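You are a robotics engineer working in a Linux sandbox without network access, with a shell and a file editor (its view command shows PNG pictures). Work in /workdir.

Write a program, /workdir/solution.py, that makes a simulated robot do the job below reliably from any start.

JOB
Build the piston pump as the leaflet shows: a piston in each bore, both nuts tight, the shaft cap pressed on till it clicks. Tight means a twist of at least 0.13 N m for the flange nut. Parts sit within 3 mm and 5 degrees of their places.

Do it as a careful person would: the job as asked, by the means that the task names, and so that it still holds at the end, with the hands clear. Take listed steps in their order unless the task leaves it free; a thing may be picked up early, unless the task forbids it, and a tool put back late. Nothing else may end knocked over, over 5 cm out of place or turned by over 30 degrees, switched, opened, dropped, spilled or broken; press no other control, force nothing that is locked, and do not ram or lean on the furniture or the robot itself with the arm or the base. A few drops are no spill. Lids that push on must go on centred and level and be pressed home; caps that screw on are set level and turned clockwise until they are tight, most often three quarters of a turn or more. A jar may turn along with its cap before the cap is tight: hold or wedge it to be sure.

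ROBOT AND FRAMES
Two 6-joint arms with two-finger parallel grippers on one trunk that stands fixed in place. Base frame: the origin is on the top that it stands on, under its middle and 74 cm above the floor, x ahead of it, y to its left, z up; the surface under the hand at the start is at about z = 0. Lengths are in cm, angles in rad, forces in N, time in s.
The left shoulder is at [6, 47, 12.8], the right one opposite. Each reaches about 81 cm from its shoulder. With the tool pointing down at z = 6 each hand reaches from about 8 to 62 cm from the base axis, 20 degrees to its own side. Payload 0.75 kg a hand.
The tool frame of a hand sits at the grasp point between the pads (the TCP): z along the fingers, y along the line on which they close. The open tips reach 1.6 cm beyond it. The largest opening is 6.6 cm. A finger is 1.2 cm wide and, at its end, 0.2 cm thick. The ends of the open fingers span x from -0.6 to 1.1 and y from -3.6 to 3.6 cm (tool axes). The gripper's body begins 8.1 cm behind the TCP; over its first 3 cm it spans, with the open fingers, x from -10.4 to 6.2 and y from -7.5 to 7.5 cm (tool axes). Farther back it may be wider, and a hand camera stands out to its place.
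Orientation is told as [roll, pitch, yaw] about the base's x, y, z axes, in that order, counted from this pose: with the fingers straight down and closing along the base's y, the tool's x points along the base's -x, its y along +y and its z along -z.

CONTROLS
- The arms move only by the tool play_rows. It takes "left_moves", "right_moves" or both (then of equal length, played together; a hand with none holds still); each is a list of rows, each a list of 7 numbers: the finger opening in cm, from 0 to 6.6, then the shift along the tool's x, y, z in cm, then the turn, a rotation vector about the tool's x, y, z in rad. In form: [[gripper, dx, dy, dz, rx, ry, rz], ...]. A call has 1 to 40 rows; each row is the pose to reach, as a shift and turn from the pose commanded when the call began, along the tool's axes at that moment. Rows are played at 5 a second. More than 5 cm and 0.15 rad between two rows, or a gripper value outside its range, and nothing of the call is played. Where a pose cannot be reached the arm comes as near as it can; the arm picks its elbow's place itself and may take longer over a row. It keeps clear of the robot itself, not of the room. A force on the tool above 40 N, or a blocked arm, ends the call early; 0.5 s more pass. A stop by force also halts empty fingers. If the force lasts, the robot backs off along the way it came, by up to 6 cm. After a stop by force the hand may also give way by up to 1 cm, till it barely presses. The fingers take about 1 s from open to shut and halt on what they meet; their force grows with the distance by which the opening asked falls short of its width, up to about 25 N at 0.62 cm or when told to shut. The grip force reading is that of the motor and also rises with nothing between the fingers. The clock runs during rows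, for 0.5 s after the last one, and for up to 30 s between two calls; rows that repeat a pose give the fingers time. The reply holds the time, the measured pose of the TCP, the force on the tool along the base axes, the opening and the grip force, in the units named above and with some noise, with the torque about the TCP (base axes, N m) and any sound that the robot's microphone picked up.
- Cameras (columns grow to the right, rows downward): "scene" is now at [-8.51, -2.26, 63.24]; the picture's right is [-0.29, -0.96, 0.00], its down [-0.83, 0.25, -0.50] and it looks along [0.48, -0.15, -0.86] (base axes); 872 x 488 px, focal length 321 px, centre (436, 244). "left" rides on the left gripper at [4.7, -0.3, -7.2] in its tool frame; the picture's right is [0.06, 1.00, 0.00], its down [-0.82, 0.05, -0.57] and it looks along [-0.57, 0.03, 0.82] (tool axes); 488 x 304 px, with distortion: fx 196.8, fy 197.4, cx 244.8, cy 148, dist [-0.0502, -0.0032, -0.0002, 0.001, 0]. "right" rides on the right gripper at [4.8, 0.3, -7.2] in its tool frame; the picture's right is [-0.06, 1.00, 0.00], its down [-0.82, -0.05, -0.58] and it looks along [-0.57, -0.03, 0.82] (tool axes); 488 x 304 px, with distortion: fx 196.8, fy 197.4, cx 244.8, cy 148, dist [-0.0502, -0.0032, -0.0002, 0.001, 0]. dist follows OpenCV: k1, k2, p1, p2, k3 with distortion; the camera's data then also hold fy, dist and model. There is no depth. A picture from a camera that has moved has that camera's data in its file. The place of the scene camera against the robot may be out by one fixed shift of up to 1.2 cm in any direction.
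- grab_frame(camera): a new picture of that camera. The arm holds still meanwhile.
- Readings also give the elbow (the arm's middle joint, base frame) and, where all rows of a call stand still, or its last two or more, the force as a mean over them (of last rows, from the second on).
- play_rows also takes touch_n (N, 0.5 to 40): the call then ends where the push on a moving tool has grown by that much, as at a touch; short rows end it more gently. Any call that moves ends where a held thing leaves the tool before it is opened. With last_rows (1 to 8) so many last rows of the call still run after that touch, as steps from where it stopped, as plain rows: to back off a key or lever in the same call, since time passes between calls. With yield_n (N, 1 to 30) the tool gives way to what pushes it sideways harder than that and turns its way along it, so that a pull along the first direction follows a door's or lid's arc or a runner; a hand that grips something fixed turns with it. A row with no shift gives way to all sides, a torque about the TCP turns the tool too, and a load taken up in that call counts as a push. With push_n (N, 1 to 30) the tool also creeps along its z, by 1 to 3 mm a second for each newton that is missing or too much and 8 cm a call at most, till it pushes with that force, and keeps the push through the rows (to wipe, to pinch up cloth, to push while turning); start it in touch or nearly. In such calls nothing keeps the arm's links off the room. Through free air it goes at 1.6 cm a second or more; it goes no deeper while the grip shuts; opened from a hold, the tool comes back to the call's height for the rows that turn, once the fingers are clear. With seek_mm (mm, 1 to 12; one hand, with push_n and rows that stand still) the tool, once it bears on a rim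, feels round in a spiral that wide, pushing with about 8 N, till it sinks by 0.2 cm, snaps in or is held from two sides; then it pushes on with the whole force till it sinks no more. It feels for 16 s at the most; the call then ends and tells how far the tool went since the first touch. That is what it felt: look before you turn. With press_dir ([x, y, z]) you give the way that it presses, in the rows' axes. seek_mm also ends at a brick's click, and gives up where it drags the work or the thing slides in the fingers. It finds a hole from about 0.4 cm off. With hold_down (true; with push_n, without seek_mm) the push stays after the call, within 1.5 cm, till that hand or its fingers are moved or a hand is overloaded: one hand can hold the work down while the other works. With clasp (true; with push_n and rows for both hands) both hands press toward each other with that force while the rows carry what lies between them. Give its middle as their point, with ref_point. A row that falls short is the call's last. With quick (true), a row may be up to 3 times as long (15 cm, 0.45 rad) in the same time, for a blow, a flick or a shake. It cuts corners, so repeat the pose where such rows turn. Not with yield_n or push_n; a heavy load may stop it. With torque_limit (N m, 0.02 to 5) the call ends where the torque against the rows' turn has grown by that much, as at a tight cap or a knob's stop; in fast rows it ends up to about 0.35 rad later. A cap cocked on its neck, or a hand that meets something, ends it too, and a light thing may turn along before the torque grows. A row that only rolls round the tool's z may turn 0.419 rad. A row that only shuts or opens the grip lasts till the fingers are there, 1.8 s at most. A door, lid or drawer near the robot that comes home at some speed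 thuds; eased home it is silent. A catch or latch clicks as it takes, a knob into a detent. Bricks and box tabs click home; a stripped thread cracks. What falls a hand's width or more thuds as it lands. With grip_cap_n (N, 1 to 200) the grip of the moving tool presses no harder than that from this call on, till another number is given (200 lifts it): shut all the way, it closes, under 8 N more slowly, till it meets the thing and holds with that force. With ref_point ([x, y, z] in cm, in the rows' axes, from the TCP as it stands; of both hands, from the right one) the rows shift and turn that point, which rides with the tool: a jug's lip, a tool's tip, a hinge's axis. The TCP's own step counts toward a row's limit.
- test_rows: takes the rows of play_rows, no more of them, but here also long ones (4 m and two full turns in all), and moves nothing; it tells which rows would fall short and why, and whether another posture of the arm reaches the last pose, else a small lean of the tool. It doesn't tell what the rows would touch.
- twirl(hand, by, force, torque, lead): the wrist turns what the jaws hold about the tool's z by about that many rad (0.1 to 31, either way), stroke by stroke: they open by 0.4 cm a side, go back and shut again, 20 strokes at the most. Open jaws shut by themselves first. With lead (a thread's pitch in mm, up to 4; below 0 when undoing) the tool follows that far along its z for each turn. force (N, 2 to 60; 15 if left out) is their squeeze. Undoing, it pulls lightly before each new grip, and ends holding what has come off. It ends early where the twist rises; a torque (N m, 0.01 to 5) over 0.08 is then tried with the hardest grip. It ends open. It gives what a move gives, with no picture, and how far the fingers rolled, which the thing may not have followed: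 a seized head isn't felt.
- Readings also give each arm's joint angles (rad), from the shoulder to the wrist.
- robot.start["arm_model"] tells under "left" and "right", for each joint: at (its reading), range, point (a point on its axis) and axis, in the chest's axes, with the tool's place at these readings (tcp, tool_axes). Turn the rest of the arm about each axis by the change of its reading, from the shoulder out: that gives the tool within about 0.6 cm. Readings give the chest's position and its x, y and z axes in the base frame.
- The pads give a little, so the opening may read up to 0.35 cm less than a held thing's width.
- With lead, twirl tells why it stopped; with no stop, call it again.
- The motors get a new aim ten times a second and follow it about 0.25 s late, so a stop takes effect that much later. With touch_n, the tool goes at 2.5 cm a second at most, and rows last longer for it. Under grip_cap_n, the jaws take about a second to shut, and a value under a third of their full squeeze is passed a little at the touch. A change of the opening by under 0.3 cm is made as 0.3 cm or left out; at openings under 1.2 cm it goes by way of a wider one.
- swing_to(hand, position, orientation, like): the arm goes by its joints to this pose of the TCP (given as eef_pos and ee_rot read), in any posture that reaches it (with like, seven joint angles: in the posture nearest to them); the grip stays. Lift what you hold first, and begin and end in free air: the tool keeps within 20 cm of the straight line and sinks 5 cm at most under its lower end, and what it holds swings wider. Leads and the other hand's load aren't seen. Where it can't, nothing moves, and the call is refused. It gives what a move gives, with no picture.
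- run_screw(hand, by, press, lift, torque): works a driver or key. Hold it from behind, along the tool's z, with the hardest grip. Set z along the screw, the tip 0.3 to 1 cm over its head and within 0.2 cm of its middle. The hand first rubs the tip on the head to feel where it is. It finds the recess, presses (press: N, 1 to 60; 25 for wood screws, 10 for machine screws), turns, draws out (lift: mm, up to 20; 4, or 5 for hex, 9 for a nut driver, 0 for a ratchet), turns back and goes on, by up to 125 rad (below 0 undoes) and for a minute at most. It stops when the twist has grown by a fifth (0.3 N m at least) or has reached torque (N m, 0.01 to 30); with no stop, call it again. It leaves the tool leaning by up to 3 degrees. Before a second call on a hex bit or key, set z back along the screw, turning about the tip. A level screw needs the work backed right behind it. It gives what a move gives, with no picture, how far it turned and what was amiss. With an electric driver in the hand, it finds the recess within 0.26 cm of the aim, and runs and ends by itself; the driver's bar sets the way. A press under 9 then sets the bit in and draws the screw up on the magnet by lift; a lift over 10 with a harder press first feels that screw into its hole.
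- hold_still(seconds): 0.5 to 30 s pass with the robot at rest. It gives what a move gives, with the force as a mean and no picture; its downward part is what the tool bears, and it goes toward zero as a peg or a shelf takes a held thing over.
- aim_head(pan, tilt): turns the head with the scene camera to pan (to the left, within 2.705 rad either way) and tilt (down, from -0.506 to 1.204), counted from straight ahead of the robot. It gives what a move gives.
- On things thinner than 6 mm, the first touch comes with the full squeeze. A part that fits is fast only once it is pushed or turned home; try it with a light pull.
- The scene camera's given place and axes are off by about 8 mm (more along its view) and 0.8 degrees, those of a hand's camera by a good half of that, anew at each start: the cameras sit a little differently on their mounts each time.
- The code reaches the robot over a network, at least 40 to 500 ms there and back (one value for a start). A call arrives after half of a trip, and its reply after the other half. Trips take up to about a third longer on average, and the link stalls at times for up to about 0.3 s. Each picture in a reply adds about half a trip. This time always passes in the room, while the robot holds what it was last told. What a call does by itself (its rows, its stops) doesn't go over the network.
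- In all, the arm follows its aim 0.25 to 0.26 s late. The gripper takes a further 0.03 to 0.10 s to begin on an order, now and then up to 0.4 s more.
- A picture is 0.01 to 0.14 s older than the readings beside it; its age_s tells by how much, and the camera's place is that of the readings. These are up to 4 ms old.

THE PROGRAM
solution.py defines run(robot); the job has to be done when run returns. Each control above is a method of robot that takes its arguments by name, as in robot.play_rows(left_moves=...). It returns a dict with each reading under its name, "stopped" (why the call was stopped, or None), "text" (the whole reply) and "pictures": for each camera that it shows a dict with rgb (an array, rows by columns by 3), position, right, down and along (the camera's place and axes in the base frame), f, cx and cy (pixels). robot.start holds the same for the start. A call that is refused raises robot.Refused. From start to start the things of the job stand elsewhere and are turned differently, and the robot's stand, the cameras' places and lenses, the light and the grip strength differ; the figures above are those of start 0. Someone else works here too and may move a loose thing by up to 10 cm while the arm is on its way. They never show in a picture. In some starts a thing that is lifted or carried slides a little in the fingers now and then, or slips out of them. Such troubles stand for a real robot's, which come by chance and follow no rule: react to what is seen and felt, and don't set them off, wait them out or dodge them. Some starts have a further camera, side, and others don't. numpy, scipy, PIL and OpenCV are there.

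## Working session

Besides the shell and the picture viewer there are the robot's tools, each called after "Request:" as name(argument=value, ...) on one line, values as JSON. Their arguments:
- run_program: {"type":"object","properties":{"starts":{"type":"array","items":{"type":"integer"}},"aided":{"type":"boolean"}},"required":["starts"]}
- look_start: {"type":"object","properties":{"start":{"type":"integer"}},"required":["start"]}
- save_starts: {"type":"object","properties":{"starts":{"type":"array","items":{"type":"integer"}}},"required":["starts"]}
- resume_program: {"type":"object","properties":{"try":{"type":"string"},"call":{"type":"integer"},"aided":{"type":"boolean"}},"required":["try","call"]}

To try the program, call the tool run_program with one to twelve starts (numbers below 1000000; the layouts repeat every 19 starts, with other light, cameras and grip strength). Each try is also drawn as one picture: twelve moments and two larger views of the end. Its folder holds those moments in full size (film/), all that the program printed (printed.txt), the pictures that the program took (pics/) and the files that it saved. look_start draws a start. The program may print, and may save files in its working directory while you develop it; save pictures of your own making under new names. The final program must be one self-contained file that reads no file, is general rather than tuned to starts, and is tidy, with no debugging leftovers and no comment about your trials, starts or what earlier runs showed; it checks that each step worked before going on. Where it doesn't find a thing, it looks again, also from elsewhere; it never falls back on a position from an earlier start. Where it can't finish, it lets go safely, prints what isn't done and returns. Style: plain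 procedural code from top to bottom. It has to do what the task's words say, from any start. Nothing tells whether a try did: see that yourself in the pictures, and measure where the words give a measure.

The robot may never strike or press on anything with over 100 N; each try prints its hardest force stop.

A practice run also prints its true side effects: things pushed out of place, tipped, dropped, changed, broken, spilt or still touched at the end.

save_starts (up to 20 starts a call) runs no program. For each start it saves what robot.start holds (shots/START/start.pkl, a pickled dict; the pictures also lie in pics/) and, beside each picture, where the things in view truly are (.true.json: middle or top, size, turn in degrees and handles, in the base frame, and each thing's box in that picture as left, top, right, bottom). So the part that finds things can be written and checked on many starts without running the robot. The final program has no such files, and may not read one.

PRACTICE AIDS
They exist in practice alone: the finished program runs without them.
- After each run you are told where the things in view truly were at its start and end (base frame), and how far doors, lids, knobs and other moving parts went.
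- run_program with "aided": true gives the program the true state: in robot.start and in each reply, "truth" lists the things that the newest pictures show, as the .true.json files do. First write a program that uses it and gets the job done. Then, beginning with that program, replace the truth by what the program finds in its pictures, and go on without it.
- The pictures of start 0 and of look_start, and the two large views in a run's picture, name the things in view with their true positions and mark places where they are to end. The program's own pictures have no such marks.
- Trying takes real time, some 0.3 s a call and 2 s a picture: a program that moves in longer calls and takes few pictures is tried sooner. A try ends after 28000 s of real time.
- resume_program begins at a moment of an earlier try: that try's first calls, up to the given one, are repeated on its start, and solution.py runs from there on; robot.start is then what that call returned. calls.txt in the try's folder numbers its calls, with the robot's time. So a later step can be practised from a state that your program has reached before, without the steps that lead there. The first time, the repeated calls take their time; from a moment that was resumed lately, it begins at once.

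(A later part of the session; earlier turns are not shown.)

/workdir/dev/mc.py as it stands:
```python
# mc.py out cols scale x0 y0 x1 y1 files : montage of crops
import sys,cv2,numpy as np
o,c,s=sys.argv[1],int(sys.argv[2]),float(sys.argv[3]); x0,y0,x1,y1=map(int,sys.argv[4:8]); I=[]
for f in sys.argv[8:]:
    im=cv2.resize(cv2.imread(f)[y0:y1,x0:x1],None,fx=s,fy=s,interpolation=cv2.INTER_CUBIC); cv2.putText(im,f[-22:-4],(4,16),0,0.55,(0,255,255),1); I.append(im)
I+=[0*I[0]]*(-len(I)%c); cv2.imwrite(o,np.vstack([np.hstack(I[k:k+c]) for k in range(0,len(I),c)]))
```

```bash
cd /workdir/dev; cat src/c_vision.py src/d_find.py src/f_search.py
```

```text
# ---------------------------------------------------------------- fitting edge models to pictures

BORDER = np.array([26, 16])
RANDOM = np.random.default_rng(0)


def shape_of(name):
    if kind_of(name) in SHAPES:
        return SHAPES[kind_of(name)]
    return fingers(ARMS[BODIES[name]['parent']]['width']) if name.endswith('fingers') else []


def solids_of(names, origin):
    """The faces of these bodies' solids, in the frame whose pose is given."""
    found = [np.zeros((0, FACES, 4))]
    for name in names:
        faces = np.array(pieces_of(shape_of(name), 'solid')).reshape(-1, FACES, 4)
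        pose = inv(origin) @ pose_of(name)
        normals = faces[..., :3] @ pose[:3, :3].T
        found.append(np.dstack([normals, faces[..., 3] + normals @ pose[:3, 3]]))
    return np.concatenate(found)


def hidden(points, eye, solids, skip, grow):
    """Which points the solids hide from the eye. Each line of sight starts a little way off its point."""
    sight = eye - points
    start = points + skip * sight / norm(sight, axis=1, keepdims=True)
    normals = solids[..., :3].reshape(-1, 3).T.astype(np.float32)
    outside = start.astype(np.float32) @ normals - (solids[..., 3].ravel() + grow).astype(np.float32)
    rate = sight.astype(np.float32) @ normals
    crossing = (-outside / np.where(np.abs(rate) < 1e-6, 1e-6, rate)).reshape(len(points), -1, FACES)
    entering = (rate <= -1e-6).reshape(crossing.shape)
    return (np.where(entering, crossing, 0).max(2, initial=0) < np.where(entering, 1, crossing).min(2, initial=1)).any(1)


def edges_of(name, eye):
    """A body's edges as points with tangents, its outlines as seen from the eye included (all in its own frame)."""
    shape = shape_of(name)
    edges = pieces_of(shape, 'edge')
    for x, y, radius, bottom, top in pieces_of(shape, 'wall'):
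        facing = np.arctan2(eye[1] - y, eye[0] - x)
        spread = np.arccos(min(1, radius / np.hypot(eye[0] - x, eye[1] - y)))
        for angle in (facing + spread, facing - spread) if spread > 0.3 and top - bottom > 0.8 else ():
            foot = np.add((x, y), polar(radius, angle))
            edges += pieces_of(line((*foot, bottom), (*foot, top), 0.4), 'edge')
    return np.vstack(edges)


def children(name):
    return [other for other, body in BODIES.items() if body['parent'] == name]


def project(view, points):
    return points[..., :2] / np.maximum(points[..., 2:], 1.0) * view['focal'] + view['centre']


def sample(image, pixels, how=cv2.INTER_LINEAR):
    return cv2.remap(image, pixels.astype(np.float32), None, how, borderMode=cv2.BORDER_CONSTANT)


def visible_edges(view, name):
    """The edges of a body, and for a rack those of its parts, that the picture should show; and their share of all."""
    origin = pose_of(name)
    camera = inv(origin) @ pose_of(view['camera'])
    group = [name] + (children(name) if name in RACKS else [])
    edges = []
    for member in group:
        pose = inv(origin) @ pose_of(member)
        own = edges_of(member, (inv(pose) @ camera)[:3, 3])
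        edges.append(np.c_[moved(pose, own[:, :3]), own[:, 3:] @ pose[:3, :3].T])
    edges = np.vstack(edges)
    if not name.endswith('fingers'):
        edges = edges[~hidden(edges[:, :3], camera[:3, 3], solids_of(group, origin), 0.08, -0.01)]
    total = len(edges)
    points = moved(inv(camera), edges[:, :3])
    edges = edges[(points[:, 2] > 2) & (sample(view['valid'], project(view, points)[None])[0] > 0.99)]
    others = solids_of([other for other in BODIES if other not in group], origin)
    if len(edges):
        edges = edges[~hidden(edges[:, :3], camera[:3, 3], others, 0.35, 0.1)]
    return edges, len(edges) / max(total, 1)


def linearised(view, edges, pose):
    """The edges' pixels and unit normals, and how the pixels move with the body's pose."""
    points = moved(pose, edges[:, :3])
    scale = view['focal'][:, None] / points[:, 2, None, None]
    by_point = scale * np.concatenate([np.tile(np.eye(2), (len(points), 1, 1)), -points[:, :2, None] / points[:, 2:, None]], 2)
    by_shift = by_point @ pose[:3, :3]
    along = (by_shift @ edges[:, 3:, None])[..., 0]
    normals = np.c_[-along[:, 1], along[:, 0]] / (norm(along, axis=1, keepdims=True) + 1e-9)
    return project(view, points), normals, np.concatenate([by_shift, np.cross(edges[:, None, :3], by_shift)], 2)


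def doubled(normals):
    return np.stack([normals[..., 0] ** 2 - normals[..., 1] ** 2, 2 * normals[..., 0] * normals[..., 1]], -1)


def edge_field(view, blur):
    if blur not in view['fields']:
        view['fields'][blur] = cv2.GaussianBlur(view['fields'][0], (0, 0), blur)
    return view['fields'][blur]


def likely_poses(view, edges, pose, cov):
    """Samples poses from the prior and narrows them down to those whose edges fall on edges of the picture."""
    edges = edges[::1 + len(edges) // 220]
    _, normals, motion = linearised(view, edges, pose)
    stiffness = np.einsum('nki,nkj->ij', motion, motion) / len(edges)
    reach = np.sqrt(np.trace(stiffness @ cov))
    if reach < 0.8:
        return [pose]
    prior, weights = inv(cov), doubled(normals)
    trials = RANDOM.standard_normal((int(np.clip(reach * 150, 300, 2000)), 6)) @ np.linalg.cholesky(cov).T * 1.3
    blurs = [blur for blur in (4, 2.5, 1.5, 0.8) if blur < max(0.9, reach / 2.5)] + [0.8]
    for blur in blurs:
        points = edges[:, :3] + trials[:, None, :3] + np.cross(trials[:, None, 3:], edges[:, :3])
        scores = (sample(edge_field(view, blur), project(view, moved(pose, points))) * weights).mean((1, 2))
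        scores -= 0.0008 * np.einsum('ki,ij,kj->k', trials, prior, trials)
        best = []
        for trial in trials[np.argsort(-scores)[:200]]:
            gaps = np.array(best).reshape(-1, 6) - trial
            if len(best) < 16 and np.all(np.einsum('ki,ij,kj->k', gaps, stiffness, gaps) > (0.6 + blur / 2) ** 2):
                best.append(trial)
        step = np.linalg.cholesky(inv(3 * prior + 4 * stiffness / blur ** 2))
        trials = np.vstack([best, np.repeat(best, 30, 0) + RANDOM.standard_normal((len(best) * 30, 6)) @ step.T])
    return [pose] + [pose @ frame(trial[:3], trial[3:]) for trial in best[:4]]


def nearest_edges(view, pixels, normals, window):
    """How far along its normal each point finds an edge of the picture, and how clear that edge is."""
    steps = np.arange(-window - 1, window + 1.01, 0.5)
    strip = sample(view['image'], pixels[:, None] + normals[:, None] * steps[:, None], cv2.INTER_CUBIC)
    slope, steps = norm(strip[:, 2:] - strip[:, :-2], axis=2), steps[2:-2]
    before, middle, after = slope[:, :-2], slope[:, 1:-1], slope[:, 2:]
    merit = (middle >= before) * (middle > after) * np.sqrt(middle) * np.exp(-0.75 * (steps / window) ** 2)
    pick = np.arange(len(pixels)), merit.argmax(1)
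    bend = np.minimum(before[pick] - 2 * middle[pick] + after[pick], -1e-6)
    offsets = steps[pick[1]] + np.clip(0.25 * (before[pick] - after[pick]) / bend, -0.25, 0.25)
    agreement = (sample(view['fields'][0], (pixels + normals * offsets[:, None])[None])[0] * doubled(normals)).sum(1)
    return offsets, (merit[pick] > 0) * np.clip(1.6 * agreement - 0.1, 0, 1)


def refined(view, edges, pose, prior_pose, cov):
    """Pulls a pose onto the picture's edges. Gives its merit, the share of edges found, the pose and its covariance."""
    prior = inv(cov)
    worth = min(1, 50 / len(edges)) / 0.3 ** 2
    for window in (3, 2.5, 2, 2, 1.5):
        pixels, normals, motion = linearised(view, edges, pose)
        offsets, clarity = nearest_edges(view, pixels, normals, window)
        slopes = np.einsum('nk,nki->ni', normals, motion)
        away, step = twist(inv(prior_pose) @ pose), np.zeros(6)
        for _ in range(3):
            weights = worth * clarity / (1 + ((offsets - slopes @ step) / (0.35 * window)) ** 2)
            known = prior + slopes.T @ (slopes * weights[:, None])
            step = np.linalg.solve(known, slopes.T @ (weights * offsets) - prior @ away)
        pose = pose @ frame(step[:3], step[3:])
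    support = np.mean(clarity * np.exp(-((offsets - slopes @ step) / 0.9) ** 2))
    return support - 0.002 * (away + step) @ prior @ (away + step), support, pose, inv(known)


def best_fit(view, name, search=None):
    """Fits one body. The search for it spans the filter's doubt, or at most the given one."""
    edges, share = visible_edges(view, name)
    if len(edges) < 12:
        return {'merit': 0.0, 'support': 0.0, 'share': 0.0}
    pose, _, cov = relative(name, view['camera'])
    span = cov if search is None else inv(inv(cov) + np.diag(np.array(search) ** -2.0))
    fits = [refined(view, edges, guess, pose, cov) for guess in likely_poses(view, edges, pose, span)]
    return dict(zip(('merit', 'support', 'pose', 'cov'), max(fits, key=lambda found: found[0])), share=share)


def fit(view, name, least=0.35, search=None):
    """Fits one body and, if enough of its edges are there, takes the result into the filter."""
    found = best_fit(view, name, search)
    if found['merit'] >= least:
        take_in(name, view['camera'], found['pose'], found['cov'])
    return found['merit'] >= least


def view_of(hand, picture):
    """Undistorts a hand camera's picture and works out its edge directions."""
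    axes = Rotation.from_matrix(np.transpose([picture['right'], picture['down'], picture['along']])).as_rotvec()
    ARMS[hand]['q'] = joints_for(hand, frame(picture['position'] - ARMS[hand]['camera shift'], axes) @ inv(MOUNTS[hand]))
    lens = np.array([[picture['f'], 0, picture['cx']], [0, picture.get('fy', picture['f']), picture['cy']], [0, 0, 1]])
    pinhole = lens.copy()
    pinhole[:2, 2] += BORDER
    rgb = np.asarray(picture['rgb'], np.float32)
    size = tuple((rgb.shape[1::-1] + 2 * BORDER).tolist())
    source = cv2.initUndistortRectifyMap(lens, np.array(picture.get('dist', np.zeros(5))), None, pinhole, size, cv2.CV_32FC2)[0]
    valid = cv2.erode(sample(np.ones(rgb.shape[:2], np.float32), source), np.ones((7, 7)))
    image = cv2.GaussianBlur(cv2.remap(rgb, source, None, cv2.INTER_CUBIC, borderMode=cv2.BORDER_REPLICATE), (0, 0), 0.55)
    evened = 255 * (np.maximum(cv2.GaussianBlur(image, (0, 0), 0.5) + 12, 0) / 255) ** 0.7
    across, down = cv2.Sobel(evened, -1, 1, 0) / 8, cv2.Sobel(evened, -1, 0, 1) / 8
    field = np.dstack([(across ** 2 - down ** 2).sum(2), (2 * across * down).sum(2)])
    field *= (valid / ((across ** 2 + down ** 2).sum(2) + 6.0 ** 2))[..., None]
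    return {'hand': hand, 'camera': hand + ' camera', 'q': ARMS[hand]['q'], 'image': image, 'valid': valid,
            'fields': {0: field}, 'focal': np.diag(pinhole)[:2], 'centre': pinhole[:2, 2]}


def look(hand):
    return view_of(hand, STATE['robot'].grab_frame(camera=hand)['pictures'][hand])


# ---------------------------------------------------------------- finding things

ON_TABLE = (5, 5, 0.02, 0.001, 0.001, 0.3)
IN_RACK = (0.05, 0.05, 0.02, 0.005, 0.005, 0.05)
PAINTED = {'base': ('blue', 22, 12), 'plate rack': ('green', 25, 8), 'piston rack': ('green', 17, 8.4), 'shaft rack': ('green', 16, 9)}
HUES = {'green': (80, 185), 'blue': (195, 240)}
SYMMETRY = {'barrel': 7, 'retainer': 7, 'housing': 2, 'valve plate': 2, 'nut': 6}
LANDMARKS = (*PAINTED, 'barrel', 'housing')


def camera_of(view):
    return true_tool(view['hand'], view['q']) @ BODIES[view['camera']]['pose']


def on_plane(view, pixels, height):
    camera = pose_of(view['camera'])
    rays = np.c_[(pixels - view['centre']) / view['focal'], np.ones(len(pixels))] @ camera[:3, :3].T
    return camera[:3, 3] + rays * (height - camera[2, 3]) / np.minimum(rays[:, 2:], -0.01)


def in_work_area(points):
    return np.min([norm(points[..., :2] - arm['shoulder'][:2], axis=-1) for arm in ARMS.values()], 0) < 76


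def patches(view, colour):
    """Patches of a paint as rectangles on the table: middle, direction, length and width."""
    hue, saturation, value = cv2.split(cv2.cvtColor(np.maximum(view['image'], 0), cv2.COLOR_RGB2HSV))
    mask = (hue > HUES[colour][0]) & (hue < HUES[colour][1]) & (saturation > 0.2) & (value > 35) & (view['valid'] > 0)
    mask = cv2.morphologyEx(mask.astype(np.uint8), cv2.MORPH_CLOSE, np.ones((3, 3)))
    found = []
    for contour in cv2.findContours(mask, cv2.RETR_EXTERNAL, cv2.CHAIN_APPROX_NONE)[0]:
        points = on_plane(view, contour[:, 0], 1.2)
        if cv2.contourArea(contour) > 150 and in_work_area(points).all():
            middle, sides, angle = cv2.minAreaRect(points[:, :2].astype(np.float32))
            if 4 < min(sides) < 18 and 8 < max(sides) < 31:
                found.append((np.array(middle), np.radians(angle + 90 * (sides[1] > sides[0])), max(sides), min(sides)))
    return found


def drop_body(name):
    for child in children(name):
        drop_body(child)
    STATE['spare'].append(BODIES.pop(name)['slot'])


def enter(name, pose):
    """Enters a thing that stands on the table, a rack together with its parts."""
    place_body(name, None, pose, ON_TABLE)
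    for part, position in RACKS.get(name, {}).items():
        place_body(part, name, frame(position), IN_RACK)


def choose(view, guesses, least):
    """Tries (name, pose) guesses on a picture and keeps the one that fits best, if it is good enough."""
    results = []
    for name, pose in guesses:
        enter(name, pose)
        results.append((best_fit(view, name, (0.6, 0.6, 0.6, 0.03, 0.03, 0.05)), name, pose))
        drop_body(name)
    results = [result for result in results if result[0]['merit'] >= least and result[0]['share'] > 0.6]
    if not results:
        return False
    found, name, pose = max(results, key=lambda result: result[0]['merit'])
    enter(name, pose)
    take_in(name, view['camera'], found['pose'], found['cov'])
    return True


def seen_at(view, points, spots):
    """A body's points in the camera's frame, for each (x, y, z, yaw) spot in the room at which it may stand."""
    flat = np.exp(1j * spots[:, 3:]) * (points[:, 0] + 1j * points[:, 1])
    return moved(inv(camera_of(view)), np.dstack([flat.real, flat.imag, points[:, 2] + 0 * flat.real]) + spots[:, None, :3])


def agreement(view, edges, spots, blur):
    """How well the picture bears out these edges at each spot."""
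    points = seen_at(view, edges[:, :3], spots)
    pixels = project(view, points)
    along = project(view, seen_at(view, edges[:, :3] + 0.1 * edges[:, 3:], spots)) - pixels
    weights = -doubled(along / (norm(along, axis=2, keepdims=True) + 1e-9))
    return ((sample(edge_field(view, blur), pixels) * weights).sum(2) * (points[..., 2] > 2)).mean(1)


def round_guesses(view, name, height=0.0):
    """Where on the table a round part may stand, judged by the circles on top of it."""
    rows, columns = np.mgrid[8:view['image'].shape[0] - 8:1.5, 8:view['image'].shape[1] - 8:1.5]
    edges = np.vstack(pieces_of(shape_of_kind(name), 'edge'))
    top = edges[:, 2].max()
    circles = edges[(edges[:, 2] > 0.75 * top) & (np.abs((edges[:, :2] * edges[:, 3:5]).sum(1)) < 1e-6)]
    points = on_plane(view, np.c_[columns.ravel(), rows.ravel()], height + top)
    points = points[in_work_area(points) & (norm(points - pose_of(view['camera'])[:3, 3], axis=1) < 70)]
    spots = np.c_[points[:, :2], np.full(len(points), height), np.zeros(len(points))]
    circles = circles[::1 + len(circles) // 60]
    scores = np.concatenate([[]] + [agreement(view, circles, spots[k:k + 8000], 0.8) for k in range(0, len(spots), 8000)])
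    guesses = []
    while len(guesses) < 4 and scores.max(initial=0) > 0.2:
        spot = spots[scores.argmax()]
        scores[norm(spots - spot, axis=1) < 1.5] = 0
        turned = spot + np.outer(np.arange(0, TURN / SYMMETRY.get(kind_of(name), 99), 0.06), (0, 0, 0, 1))
        guesses.append((name, upright(*turned[agreement(view, edges[edges[:, 2] > 0], turned, 0.8).argmax()])))
    return guesses


def shape_of_kind(name):
    return SHAPES[kind_of(name)]


def near_known(point, names, distance):
    return any(norm(pose_of(name)[:2, 3] - point[:2]) < distance for name in names if name in BODIES)


def survey(view):
    """Fits the things that are known and looks for the others. Gives the places that deserve a closer look."""
    for name in sorted(set(LANDMARKS) & set(BODIES), key=lambda known: (known not in PAINTED, -visible_edges(view, known)[1], known)):
        if visible_edges(view, name)[1] > 0.4:
            fit(view, name, 0.42)
    leads = []
    for colour in HUES:
        for middle, direction, length, width in patches(view, colour):
            names = [name for name, paint in PAINTED.items() if paint[0] == colour]
            if not near_known(middle, names, 8):
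                guesses = [(name, upright(*middle, 0, direction + flip)) for name in names for flip in (0, np.pi)
                           if name not in BODIES and -1.5 < length - PAINTED[name][1] < 3 and -1.2 < width - PAINTED[name][2] < 4]
                if not choose(view, guesses, 0.5):
                    leads.append((colour, middle, length * width))
    for name in ('barrel', 'housing'):
        if name not in BODIES:
            choose(view, round_guesses(view, name), 0.5)
    return leads


def print_map(view):
    """Positive where the picture shows printed paper, negative on bare floor and on colours."""
    _, saturation, value = cv2.split(cv2.cvtColor(np.maximum(view['image'], 0), cv2.COLOR_RGB2HSV))
    busy = cv2.blur((norm(view['fields'][0], axis=2) > 0.55).astype(np.float32), (13, 13))
    grey = np.clip((0.32 - cv2.GaussianBlur(saturation, (0, 0), 1.5)) / 0.06, 0, 1)
    rating = grey * np.clip(busy * 5 - 0.2, -0.2, 1) - (1 - grey)
    return cv2.GaussianBlur((rating * (value > 50) * view['valid']).astype(np.float32), (0, 0), 3)


def find_leaflet(views):
    """Finds the leaflet's stand, so that the arms can keep clear of it. It stands behind the pump's base."""
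    base = pose_of('base')
    spots = np.mgrid[-45:46:2.5, 10:61:2.5, 0:1, -0.8:0.81:0.1].reshape(4, -1).T
    spots = np.c_[moved(base, spots[:, :3]), spots[:, 3] + yaw_of(base)]
    face = np.array([(x, 15.3 * up, 26.4 * up) for x in np.linspace(-19, 19, 6) for up in (0.08, 0.36, 0.64, 0.92)])
    edges = np.vstack(pieces_of(SHAPES['leaflet'], 'edge'))
    maps = [print_map(view) for view in views]
    for blur, keep, scatter in ((0, 100, 2.0), (4, 60, 1.2), (2.5, 20, 0.6), (1.5, 10, 0.3), (0.8, 1, 0)):
        scores = 0
        for view, printed in zip(views, maps):
            points = seen_at(view, face, spots)
            scores += (sample(printed, project(view, points)) * (points[..., 2] > 2)).mean(1)
            scores += 1.5 * agreement(view, edges, spots, blur) if blur else 0
        spots = np.repeat(spots[np.argsort(-scores)[:keep]], 2000 // keep, 0)
        spots += RANDOM.standard_normal(spots.shape) * (1, 1, 0, 0.04) * scatter
    if scores.max() > 0.4:
        place_body('leaflet', 'base', inv(base) @ upright(*spots[0]), np.full(6, 1e-4))
    return scores.max() > 0.4


def face_base(views):
    """The base's outline is the same either way round. Its yellow ports tell its front."""
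    ports = np.array([(x, y, 2.4) for x in (-2.1, 2.1) for y in (-4.9, -4.5, -4.1)])
    front = 0
    for view in views:
        for side in (1, -1):
            points = moved(inv(camera_of(view)) @ pose_of('base'), ports * (1, side, 1))
            red, green, blue = sample(view['image'], project(view, points)[None])[0].T
            front += side * np.sum(np.maximum(2 * green - red - blue - 25, 0) * (red > green) * (points[:, 2] > 2))
    if front < 0:
        slot, signs = BODIES['base']['slot'], np.array([-1, -1, 1, -1, -1, 1])
        BODIES['base']['pose'] = BODIES['base']['pose'] @ upright(yaw=np.pi)
        STATE['cov'][slot, :] *= signs[:, None]
        STATE['cov'][:, slot] *= signs


# ---------------------------------------------------------------- the first look round

# Places to look from: distance from the shoulder, angle toward the middle, and tilt of the fingers.
LOOKOUTS = ((24, 15, 0), (24, 55, 0), (24, 90, 0), (40, 62, 0.25), (42, 38, 0.25), (42, 14, 0.25))
HIGH = 36


def lookout(hand, distance, degrees, tilt):
    shoulder = ARMS[hand]['shoulder']
    heading = -np.sign(shoulder[1]) * np.radians(degrees)
    return tool_pose((*shoulder[:2] + polar(distance, heading), HIGH), heading, tilt)


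def look_round():
    """Finds the base, the racks, the loose parts and the leaflet."""
    views, leads = [], []
    for hand in HANDS:
        fit(view_of(hand, STATE['robot'].start['pictures'][hand]), hand + ' fingers')
        start = pose_of(hand)
        rising = [within_reach(hand, raised(start, height)) for height in np.linspace(0, max(1, HIGH - start[2, 3]), 6)[1:]]
        follow(hand, timed(hand, through([ARMS[hand]['q'], *rising, motor_angles(hand, lookout(hand, 26, 0, 0))]), 3.0))
        swing(hand, lookout(hand, 26, 0, 0))
    for hand in HANDS:
        for place in LOOKOUTS:
            follow(hand, timed(hand, through([ARMS[hand]['q'], motor_angles(hand, lookout(hand, *place))]), 3.0))
            views.append(look(hand))
            leads += survey(views[-1])
        follow(hand, timed(hand, through([ARMS[hand]['q'], motor_angles(hand, lookout(hand, 26, 0, 0))]), 3.0))
    face_base(views)
    find_leaflet(views)
```

```bash
cd /workdir/dev; cat src/e_plan.py src/g_work.py harness.py p3.py
```

```text
# ---------------------------------------------------------------- planning grips and ways

TIP = np.array([0.37, 0, 1.63])
SPINS = 42
TILTS = (0, 0.15, 0.3, 0.45, 0.6)
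# For each kind of part: its width between the pads, the fingertips' height on it, the opening to come with, its height.
GRIPS = {'valve plate': (5.76, 0.1, 6.6, 0.6), 'barrel': (5.76, 2.2, 6.6, 5.0), 'collar': (2.98, 0.25, 4.0, 1.4),
         'retainer': (5.76, -0.2, 6.6, 0.4), 'piston': (1.58, 3.6, 2.6, 4.7), 'shaft': (1.58, 8.6, 2.8, 10.8),
         'thrust plate': (5.76, -0.1, 6.6, 0.6), 'bearing': (3.48, 0.25, 4.5, 1.1), 'housing': (4.78, 8.2, 6.2, 9.8),
         'nut': (1.68, 0.45, 2.8, 1.4), 'cap': (2.18, 0.7, 3.2, 1.9)}


def grid(xs, ys, zs):
    return np.stack(np.meshgrid(xs, ys, zs), -1).reshape(-1, 3)


def hull_points(opening):
    """Points all over the gripper, in the tool's frame."""
    points = [grid(np.linspace(-2.5, 3, 3), np.linspace(-7.5, 7.5, 13), (-8.1, -11)),
              grid((-10.4, -8, -5.5), (-2.5, 0, 2.5), (-8.3, -11, -14)), grid((6.2, 4), (-1.5, 1.5), (-7.5, -10)),
              grid((-3, 3), (-3, 3), (-14, -17, -20, -23))]
    for back in (0, 0.5, 1, 1.7, 2.5, 3.3, 4.2, 5.2, 6.2, 7.4, 8.6):
        across = np.linspace(max(-0.122 - 0.366 * back, -2.5), 0.875 + 0.197 * back, 3 + int(back / 2))
        for side in (1, -1):
            points.append(grid(across, side * (opening / 2 + np.array([0.1 * back, 0.21 + 0.44 * back])), (TIP[2] - back,)))
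    return np.vstack(points)


def obstacles(without=()):
    """The solids of all things that stand in the room, with the table and the robot's own column and feet."""
    names = [name for name in BODIES if name not in without and BODIES[name]['parent'] not in HANDS]
    fixed = solid([(0, 0, 1, 0)]) + rod(5.5, 0, 3) + rod(3.5, 0, 70, -1)
    for arm in ARMS.values():
        fixed += rod(10.5, 0, 5, *arm['shoulder'][:2])
    return np.concatenate([pieces_of(fixed, 'solid'), solids_of(names, np.eye(4))])


def clearance(points, solids):
    middle = points.mean(0)
    near = (solids[..., :3] @ middle - solids[..., 3]).max(1) < norm(points - middle, axis=1).max() + 4
    solids = solids[near].astype(np.float32)
    gaps = points.astype(np.float32) @ solids[..., :3].reshape(-1, 3).T - solids[..., 3].ravel()
    return gaps.reshape(len(points), -1, FACES).max(2).min(initial=4)


def arm_clearance(hand, q):
    """How far the forearm stays from the leaflet, the only thing that is tall enough to be in its way."""
    if 'leaflet' not in BODIES:
        return 4
    points = links(hand, q)[1]
    return clearance(np.linspace(points[2], points[3], 8), solids_of(['leaflet'], np.eye(4)) + (0, 0, 0, 3))


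def grip_on(name, spin, tilt):
    """The tool's pose in the frame of the part that it grips."""
    return tool_pose((0, 0, GRIPS[kind_of(name)][1]), spin, tilt) @ frame(-TIP)


def awkwardness(hand, tool, rise, points, solids):
    """The cost of working at a pose and straight above it: infinite if it is out of reach or something is in the way."""
    postures = [motor_angles(hand, raised(tool, height)) for height in (0, rise)]
    if not all(in_range(q, 0.06) for q in postures):
        return np.inf
    gap = min(clearance(moved(raised(tool, height), points), solids) for height in (0, rise / 2, rise))
    cramped = clearance(moved(tool, points[points[:, 2] < -2]), solids)
    if gap < -0.05 or min(arm_clearance(hand, q) for q in postures) < 0.5:
        return np.inf
    return (4 * max(0, 0.5 - gap) + 2 * max(0, 1.5 - cramped) + 3 * max(0, 1.0 - postures[1][2])
            + 0.15 * postures[0][5] ** 2 + 0.3 * abs(postures[0][3]))


def plan_move(name, source, goal, rise, hands=HANDS):
    """The best hand and grip to take a part from one pose to another. Gives the cost, hand, grip and the turned goal."""
    kind = kind_of(name)
    width, height, opening, top = GRIPS[kind]
    solids, points = obstacles([name]), hull_points(opening)
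    spins = np.arange(SPINS) * TURN / SPINS
    turns = np.subtract.outer(np.arange(SPINS), np.arange(SPINS)) % (SPINS // SYMMETRY.get(kind, SPINS))
    best = np.inf, None, None, None
    for tilt in TILTS[:1] if kind == 'nut' else TILTS:
        for hand in hands if best[0] > 2 * tilt else ():
            grips = [grip_on(name, spin, tilt) for spin in spins]
            taking = [awkwardness(hand, source @ grip, top - height + 2.5, points, solids)
                      if kind != 'nut' or k % 7 == 0 else np.inf for k, grip in enumerate(grips)]
            if min(taking) < best[0]:
                putting = [awkwardness(hand, raised(goal, RELEASE.get(kind, 0)) @ grip, rise, points, solids) for grip in grips]
                costs = np.where(turns == 0, np.add.outer(taking, putting), np.inf) + 2 * tilt
                take, put = np.unravel_index(costs.argmin(), costs.shape)
                if costs[take, put] < best[0]:
                    best = costs[take, put], hand, grips[take], goal @ upright(yaw=spins[put] - spins[take])
    return best


RELEASE = {'piston': 1.3}


def within_reach(hand, tool):
    """Joint angles for a pose; where it is too far or too high, with the fingers tilted away from the shoulder."""
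    across = np.array([*polar(1, bearing_from(hand, tool[:3, 3]) - TURN / 4), 0])
    for tilt in np.arange(0, 1.2, 0.05):
        q = motor_angles(hand, frame(tool[:3, 3], across * tilt) @ frame(-tool[:3, 3]) @ tool)
        if in_range(q, 0.08):
            break
    return np.clip(q, LOWEST + 0.08, HIGHEST - 0.08)


def through(postures):
    legs = [np.linspace(a, b, 2 + int(np.abs(b - a).max() / 0.04))[1:] for a, b in zip(postures, postures[1:])]
    return np.vstack([postures[0], *legs])


def travel(hand, tool):
    """Goes to a pose in free air by the lowest way that is clear of everything."""
    arm = ARMS[hand]
    points, solids = hull_points(max(arm['opening'], arm['width'])), obstacles()
    if arm['held']:
        points = np.vstack([points, moved(BODIES[arm['held']]['pose'], edges_of(arm['held'], np.array([99, 0, 0]))[::3, :3])])
    ends = pose_of(hand), tool
    ways = []
    for pull, height in [(0, 0)] + [(pull, height) for height in (12, 16, 20, 25, 31, 38, 45) for pull in (0, 0.35)]:
        vias = []
        for end in ends:
            inward = (arm['shoulder'] - end[:3, 3]) * (1, 1, 0) * pull * (range_from(hand, end[:3, 3]) > 34)
            high = raised(end, max(0, height - end[2, 3]))
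            vias.append([within_reach(hand, high), within_reach(hand, frame(inward) @ high)])
        path = through([arm['q'], *vias[0], *vias[1][::-1], within_reach(hand, tool)])
        tools = [true_tool(hand, q) for q in path]
        away = [min(norm(pose[:3, 3] - end[:3, 3]) for end in ends) for pose in tools]
        spare = min(min(clearance(moved(pose, points), solids), arm_clearance(hand, q)) - min(2.0, 0.3 * distance)
                    for pose, q, distance in zip(tools, path, away))
        ways.append((spare, path))
        if spare > 0:
            break
    return follow(hand, timed(hand, max(ways, key=lambda way: way[0])[1], 3.0))


def park(hand):
    travel(hand, tool_pose(ARMS[hand]['shoulder'] * (1, 1, 0) + (26, 0, 36), 0))


# ---------------------------------------------------------------- fine moves
# Small moves stick and jerk. A dive from above, with shoulder, elbow and wrist all sliding, misses its aim by much the
# same amount each time, so the miss is learned and trimmed away. After a dive the arm creeps on downward, smoothly.

def miss(hand, goal, point):
    """How far a point that rides with the tool is from where the goal would have it."""
    return moved(goal, point) - moved(pose_of(hand), point)


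def lift_angles(hand, q, point):
    """The change of the joints that lifts a point of the tool straight up by 1 cm."""
    tool, points, axes = links(hand, q)
    motion = np.cross(axes, moved(tool, point) - points)
    change = np.array([0, -0.6, -1, 0, 0, 0])
    change[[0, 4]] = np.linalg.solve(motion[[0, 4], :2].T, -(change @ motion)[:2])
    return change / (change @ motion)[2]


def use_trim(hand, place):
    arm = ARMS[hand]
    arm['trim'] = arm['trims'].setdefault(place, {'angles': np.zeros(6), 'dives': 0})
    arm['trim']['dives'] = min(arm['trim']['dives'], 2)


def dive(hand, goal, point, height=2.2, learn=True):
    """Comes down onto a pose from this height above it; with no height, from where the tool is."""
    arm, end = ARMS[hand], motor_angles(hand, goal)
    trim, lift = arm['trim'], lift_angles(hand, end, point)
    way = np.where(np.abs(lift) > 0.001, np.sign(lift), 0).astype(int)
    up, down = leads(hand, end)[[1 + way, 1 - way], np.arange(6)] + trim['angles']
    top, commands = end + height * lift, []
    if height:
        commands = [*(timed(hand, straight(hand, pose_of(hand), true_tool(hand, top)), 1.3) + up), top + up, top + down]
    else:
        top, height = arm['q'], norm(miss(hand, goal, point))
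    reply = send(hand, [*commands, *(np.linspace(top, end, 2 + int(max(1, height / 0.8)))[1:] + down)])
    if learn and not reply['stopped']:
        trim['dives'] += 1
        trim['angles'] = trim['angles'] + (end - arm['q']) / min(trim['dives'], 4)


def wait(seconds):
    return note(STATE['robot'].hold_still(seconds=seconds))
# ---------------------------------------------------------------- taking and putting

IN_GRIP = np.array([0.05, 0.03, 0.06, 0.012, 0.01, 0.015])
IN_PLACE = np.array([0.05, 0.05, 0.03, 0.008, 0.008, 0.03])


def levelled(pose):
    return upright(*pose[:3, 3], yaw_of(pose))


def refit(view, names):
    return {name: fit(view, name) for name in names if name in BODIES}


def assembled():
    return [name for name in BODIES if BODIES[name]['parent'] in ('base', 'barrel') and name != 'leaflet']


def take(name, hand, grip):
    arm = ARMS[hand]
    width, height, arm['opening'], top = GRIPS[kind_of(name)]
    rack, clear = BODIES[name]['parent'], top - height
    travel(hand, raised(levelled(pose_of(name)) @ grip, clear + 3.2))
    refit(look(hand), [rack, name])
    use_trim(hand, rack or name)
    dive(hand, raised(levelled(pose_of(name)) @ grip, clear + 1.0), TIP)
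    refit(look(hand), [hand + ' fingers', rack, name])
    goal = raised(levelled(pose_of(name)) @ grip, 0.08)
    for _ in range(3):
        dive(hand, goal, TIP, max(2.2, clear + 1))
        if norm(miss(hand, goal, TIP)) < 0.13:
            break
    set_grip(hand, 0)
    held = inv(pose_of(hand)) @ pose_of(name)
    held = frame((0, -moved(held, np.array([0, 0, height]))[1], 0)) @ held
    place_body(name, hand, held, np.zeros(6))
    loosen(name, IN_GRIP, inv(held) @ frame(TIP))
    arm['held'] = name
    slide(hand, raised(pose_of(hand), 4.0), 1.0)
    refit(look(hand), [name])


def aim(name, carrier, seat, height):
    """The tool's pose that holds a part this high over its seat, in line with what guides it there."""
    pose = raised(levelled(pose_of(carrier)) @ seat, height)
    if kind_of(name) in ('thrust plate', 'bearing', 'cap'):
        shaft = pose_of('shaft')
        pose[:2, 3] = (shaft[:3, 3] + shaft[:3, 2] * min(10.8, pose[2, 3] - shaft[2, 3]))[:2]
    if kind_of(name) == 'piston' and height > 3.7:
        holes = moved(pose_of('retainer'), np.array([(*polar(BORE_CIRCLE, k * TURN / 7), 0.4) for k in range(7)]))
        pose[:2, 3] = holes[norm(holes - pose[:3, 3], axis=1).argmin(), :2]
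        pose[:2, 3] += 0.008 * (pose_of('retainer') - pose)[:2, 3]
    return pose @ inv(BODIES[name]['pose'])


def height_over(name, carrier, seat):
    return (inv(seat) @ relative(name, carrier)[0])[2, 3]


def check_hold(name):
    hand = BODIES[name]['parent']
    loosen(name, IN_GRIP / 4, inv(BODIES[name]['pose']) @ frame(TIP))
    refit(look(hand), [name, 'base'] + [other for other in ('retainer', 'barrel', 'shaft', 'housing') if other in assembled()])


def retainer_tilt(name):
    """The retainer rocks on its collar under the lightest touch, so its tilt tells whether a piston has met its rim."""
    view, cov = look(BODIES[name]['parent']), STATE['cov'].copy()
    x, y = relative(name, 'retainer')[0][:2, 3]
    pivot = upright(yaw=np.arctan2(y, x)) @ upright(1.49)
    loosen('retainer', (0.03, 0.03, 0.005, 0.02, 0.1, 0.02), pivot)
    found = best_fit(view, 'retainer')
    STATE['cov'] = cov
    change = twist(inv(relative('retainer', view['camera'])[0] @ pivot) @ found['pose'] @ pivot)
    print('     tilt merit %.2f' % found['merit'], change)
    return change[4] if found['merit'] > 0.4 else 1.0


HOVER = 0.13
INWARD_DRIFT = 0.2
# For each kind of part: the heights over its seat at which it meets a rim, and how closely it has to be in line there.
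GATES = {'valve plate': ((1.6,), 0.1), 'barrel': ((1.0,), 0.05), 'collar': ((1.0,), 0.045), 'retainer': ((0.5,), 0.04),
         'piston': ((4.43, 3.05), 0.04), 'shaft': ((4.0,), 0.05), 'thrust plate': ((6.15,), 0.08), 'bearing': ((5.55,), 0.06),
         'housing': ((6.85, 4.6, 3.0), 0.06), 'nut': ((1.8,), 0.05), 'cap': ((1.5,), 0.05)}


def creep_in(name, gate, rise, watch):
    """Dives to just above a rim until the part is in line, and lets it creep in. The gate is the tool's pose at the rim."""
    hand, foot = BODIES[name]['parent'], BODIES[name]['pose'][:3, 3]
    outward = np.array([*polar(INWARD_DRIFT, bearing_from(hand, gate[:3, 3])), 1])
    for attempt in range(10):
        from_above = -miss(hand, gate, foot)[2] > rise and rise < 1
        dive(hand, frame(HOVER * outward) @ gate, foot, 0 if from_above else rise, not from_above)
        for _ in range(12):
            off = -miss(hand, gate, foot)
            aside = norm((off - max(0, off[2]) * outward)[:2])
            print('     creep', (about_z(bearing_from(hand, gate[:3, 3])).T @ off * 10).round(1))
            if off[2] > 0 and aside > GATES[kind_of(name)][1] * (1 + attempt / 8) or off[2] > HOVER + 0.14:
                break
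            if watch and off[2] < -0.04 and retainer_tilt(name) > 0.04:
                return False
            if off[2] < -(0.2 if watch else 0.07):
                return True
            wait(np.clip((off[2] + 0.06) * 22 - 0.7, 0.8, 3))
        else:
            return not watch
    return False


def lower(name, carrier, seat, wanted, offset):
    """Carries on downward, and tells whether the part has followed."""
    hand, foot = BODIES[name]['parent'], BODIES[name]['pose'][:3, 3]
    dive(hand, frame(offset) @ aim(name, carrier, seat, wanted), foot, 0, False)
    print('   wanted %.2f at' % wanted, twist(inv(seat) @ relative(name, carrier)[0]), STATE['reply'][hand + '_force'])
    return height_over(name, carrier, seat) < max(wanted, 0) + 0.33


def pass_gate(name, carrier, seat, level, first):
    hand, foot = BODIES[name]['parent'], BODIES[name]['pose'][:3, 3]
    rocks, rise = first and kind_of(name) == 'piston', 2.2 if first else 0.7
    for attempt in range(9):
        offset = (*polar(0.075 * np.sqrt(attempt), 2.4 * attempt), 0)
        if creep_in(name, frame(offset) @ aim(name, carrier, seat, level), rise, rocks):
            if rocks or lower(name, carrier, seat, level - 0.65, offset):
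                return True
        print('   STUCK')
        dive(hand, aim(name, carrier, seat, level + 0.45), foot, rise - 0.3, False)
        loosen_stack()
        check_hold(name)
    return False


def loosen_stack():
    for other in ('retainer', 'barrel', 'shaft'):
        if other in assembled():
            loosen(other, IN_PLACE * (0.5, 0.5, 0, 0.5, 0.5, 2 if other == 'retainer' else 0.5))


def put(name, carrier, seat):
    hand, kind = BODIES[name]['parent'], kind_of(name)
    arm, foot, levels = ARMS[hand], BODIES[name]['pose'][:3, 3], GATES[kind][0]
    entry = ENTRY.get(kind, levels[0])
    travel(hand, aim(name, carrier, seat, entry + 3.0))
    check_hold(name)
    use_trim(hand, kind)
    dive(hand, aim(name, carrier, seat, entry + 0.8), foot)
    check_hold(name)
    for level in levels:
        if height_over(name, carrier, seat) > level + 2.5:
            lower(name, carrier, seat, level + 1.2, (0, 0, 0))
            check_hold(name)
        if not pass_gate(name, carrier, seat, level, level == levels[0]):
            return False
    if kind in ('nut', 'cap'):
        return True
    wanted = RELEASE.get(kind, -0.05)
    while height_over(name, carrier, seat) > wanted + 0.35:
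        if not lower(name, carrier, seat, max(wanted, height_over(name, carrier, seat) - 1.6), (0, 0, 0)):
            print('   JAMMED')
            return False
    set_grip(hand, GRIPS[kind][2])
    arm['held'] = None
    place_body(name, carrier, seat, IN_PLACE * ((0.5, 0.5, 1, 2.5, 2.5, 1) if kind == 'shaft' else 1))
    slide(hand, raised(pose_of(hand), max(3, entry + 1)), 1.0)
    loosen_stack()
    refit(look(hand), ['base', name] + [other for other in ('retainer', 'barrel', 'shaft') if other in assembled() and other != name])
    print('   rests at', twist(inv(seat) @ BODIES[name]['pose']))
    return True


ENTRY = {'housing': 12.4}


def move(name, carrier, seat):
    entry = ENTRY.get(kind_of(name), GATES[kind_of(name)][0][0])
    cost, hand, grip, goal = plan_move(name, levelled(pose_of(name)), levelled(pose_of(carrier)) @ seat, entry + 2.6)
    print('MOVE', name, hand, 'cost %.2f tilt %.2f' % (cost, np.arccos(-grip[2, 2])))
    other = HANDS[hand == 'left']
    if STATE.get('busy') == other:
        park(other)
    STATE['busy'] = hand
    take(name, hand, grip)
    ck(name + ' taken')
    done = put(name, carrier, inv(levelled(pose_of(carrier))) @ goal)
    ck(name)
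    return done
# ---- dev harness
import pickle as _pk, time as _time, traceback as _tb, types as _ty
np.set_printoptions(precision=3,suppress=True,linewidth=220)
_LOG=[]; _OFFSET=[0]
def _N(): return len(_LOG)-1+_OFFSET[0]
def _wrap(robot):
    w=_ty.SimpleNamespace(start=robot.start,Refused=robot.Refused); _LOG.append(('start',{},robot.start))
    def mk(n):
        def f(**kw):
            try: r=getattr(robot,n)(**kw)
            except robot.Refused as e:
                _LOG.append((n,kw,str(e))); print('REFUSED',n,e); raise
            _LOG.append((n,kw,r)); STATE['reply']=r if 't' in r else STATE.get('reply')
            if r.get('stopped'): print('#',_N(),'STOPPED',r['stopped'])
            t=r.get('text','')
            for k in ('sound','Sound','heard','short','could not'):
                if k in t: print('#',_N(),'TEXT',[l for l in t.split('\n') if k in l]); break
            return r
        return f
    for n in('play_rows','test_rows','grab_frame','twirl','swing_to','hold_still','aim_head'): setattr(w,n,mk(n))
    return w
def _dump():
    return _pk.dumps((ARMS,BODIES,{k:v for k,v in STATE.items() if k not in('robot','views','reply')}))
_CK={}
def ck(tag):
    _CK[tag]=(_N(),_dump()); print('== checkpoint',tag,'call',_N(),'t',(STATE.get('reply') or {}).get('t'),'cpu %.0f'%_time.process_time())
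def restore(robot,blob):
    a,b,s=_pk.loads(blob); ARMS.update(a); BODIES.update(b); STATE.update(s); STATE['robot']=robot; STATE['views']=[]
    for a in ARMS.values(): a.setdefault('trims',{})
def run(robot):
    try: main(_wrap(robot))
    except Exception: _tb.print_exc(); print(_tb.format_exc()[-1500:])
    finally:
        _pk.dump(_LOG,open('log.pkl','wb')); _pk.dump(_CK,open('ck.pkl','wb'))
def _debug():
    g=globals()
    _bf=best_fit; _st=dive; _lk=look; _sg=set_grip; _tr=travel
    def bf(view,name,search=None):
        p0=relative(name,view['camera'])[0]; f=_bf(view,name,search)
        if _V and 'pose' in f: print('    fit %-12s %.2f/%.2f'%(name,f['merit'],f['share']),twist(inv(p0)@f['pose']))
        if _V and _VIEW and _VIEW[0] is view: _VIEW[2].append(name)
        return f
    def st(hand,goal,pt,*a,**k):
        _flush(); _st(hand,goal,pt,*a,**k); a=ARMS[hand]
        if _V: print('    dive',_N(),(about_z(bearing_from(hand,goal[:3,3])).T@-miss(hand,goal,pt)*10).round(1),'rot',(twist(goal@inv(pose_of(hand)))[3:]*1e3).round(0),'n',a['trim']['dives'],'trim',(a['trim']['angles']*1e3).round(0))
    def lk(hand):
        _flush(); v=_lk(hand); _VIEW[:]=[v,_N(),[]]
        if _V: print('  look',_N())
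        return v
    def sg(hand,opening,**k):
        _flush(); q=ARMS[hand]['q']; r=_sg(hand,opening,**k)
        if _V: print('  grip',_N(),opening,'-> width',r[hand+'_width'],'force',r[hand+'_grasp_force'],'dq',((ARMS[hand]['q']-q)*1000).round().astype(int),r[hand+'_force'])
        return r
    def tr(hand,tool):
        _flush(); r=_tr(hand,tool)
        if _V: print('  travel',_N(),'miss',miss(hand,tool,TIP),'lead',((ARMS[hand]['command']-ARMS[hand]['q'])*1000).round().astype(int),r[hand+'_force'])
        return r
    _sd=send
    def sd(*a,**k): _flush(); return _sd(*a,**k)
    g.update(best_fit=bf,dive=st,look=lk,set_grip=sg,travel=tr,send=sd)
_V=[]; _VIEW=[]
def _flush():
    if _V and _VIEW:
        view,n,names=_VIEW; _VIEW.clear(); S=2
        im=cv2.resize(np.clip(view['image'],0,255).astype(np.uint8),None,fx=S,fy=S,interpolation=cv2.INTER_CUBIC)[...,::-1].copy()
        col=((255,0,255),(0,255,255),(0,255,0),(0,0,255),(255,255,0))
        for k,nm in enumerate(dict.fromkeys(names)):
            if nm not in BODIES: continue
            e,_=visible_edges(view,nm)
            for u in project(view,moved(inv(pose_of(view['camera']))@pose_of(nm),e[:,:3])): cv2.circle(im,tuple(np.round(((u+.5)*S-.5)*16).astype(int).tolist()),12,col[k%5],-1,cv2.LINE_AA,4)
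        cv2.putText(im,str(n),(8,24),0,0.8,(0,0,255),2); cv2.imwrite('o%03d.jpg'%n,im,[1,93])
_debug()
def main(robot):
    restore(robot,BLOB); _V.append(1)
    for k,b in enumerate((0,3,5,1,4,6,2)):
        if not move(f'piston {k+1}','barrel',upright(*polar(2.1,b*TURN/7),0.95)): return _flush()
    for a in (('shaft','barrel',upright(z=1.0)),('thrust plate','barrel',upright(z=5.65)),('bearing','barrel',upright(z=6.25)),('housing','base',upright(z=4))):
        if not move(*a): break
    _flush()
```

```bash
cd /workdir/runs/028_start0; python3 ../../dev/mc.py /tmp/a.png 4 1.3 380 150 720 480 o176.jpg o178.jpg o183.jpg o187.jpg o189.jpg o191.jpg o197.jpg o203.jpg o215.jpg o227.jpg o232.jpg o241.jpg; cat calls.txt | sed -n 170,250p | cut -c1-200
```

```text
170 246.2 s grab_frame
171 248.5 s play_rows
172 250.3 s play_rows
173 252.3 s play_rows
174 252.7 s grab_frame
175 256.7 s play_rows
176 257.1 s grab_frame
177 259.4 s play_rows
178 259.8 s grab_frame
179 262.5 s play_rows
180 265.0 s play_rows
181 267.5 s play_rows
182 271.4 s hold_still
183 271.7 s grab_frame
184 273.7 s hold_still
185 274.0 s grab_frame
186 275.9 s hold_still
187 276.4 s grab_frame
188 278.3 s hold_still
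189 278.7 s grab_frame
190 281.6 s play_rows
191 281.9 s grab_frame
192 284.7 s play_rows
193 287.6 s hold_still
194 290.3 s play_rows
195 292.8 s play_rows
196 296.5 s hold_still
197 296.9 s grab_frame
198 298.8 s hold_still
199 299.2 s grab_frame
200 301.1 s hold_still
201 301.4 s grab_frame
202 303.3 s hold_still
203 303.6 s grab_frame
204 305.1 s play_rows
205 307.0 s play_rows
206 309.1 s play_rows
207 311.0 s play_rows
208 313.0 s play_rows
209 314.9 s play_rows
210 316.8 s play_rows
211 318.7 s play_rows
212 320.6 s play_rows
213 322.4 s play_rows
214 324.7 s play_rows
215 325.0 s grab_frame
216 327.2 s play_rows
217 329.0 s play_rows
218 330.9 s play_rows
219 332.8 s play_rows
220 334.7 s play_rows
221 336.6 s play_rows
222 338.5 s play_rows
223 340.4 s play_rows
224 342.4 s play_rows
225 344.6 s play_rows
226 346.6 s play_rows
227 347.0 s grab_frame
228 349.3 s play_rows
229 351.0 s hold_still
230 352.3 s play_rows
231 354.4 s play_rows
232 354.8 s grab_frame
233 357.0 s play_rows
234 358.2 s play_rows
235 360.5 s play_rows
236 360.9 s grab_frame
237 363.2 s play_rows
238 364.9 s hold_still
239 366.2 s play_rows
240 368.3 s play_rows
241 368.7 s grab_frame
242 370.8 s play_rows
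243 372.5 s hold_still
244 374.2 s hold_still
245 375.4 s play_rows
246 376.7 s play_rows
```

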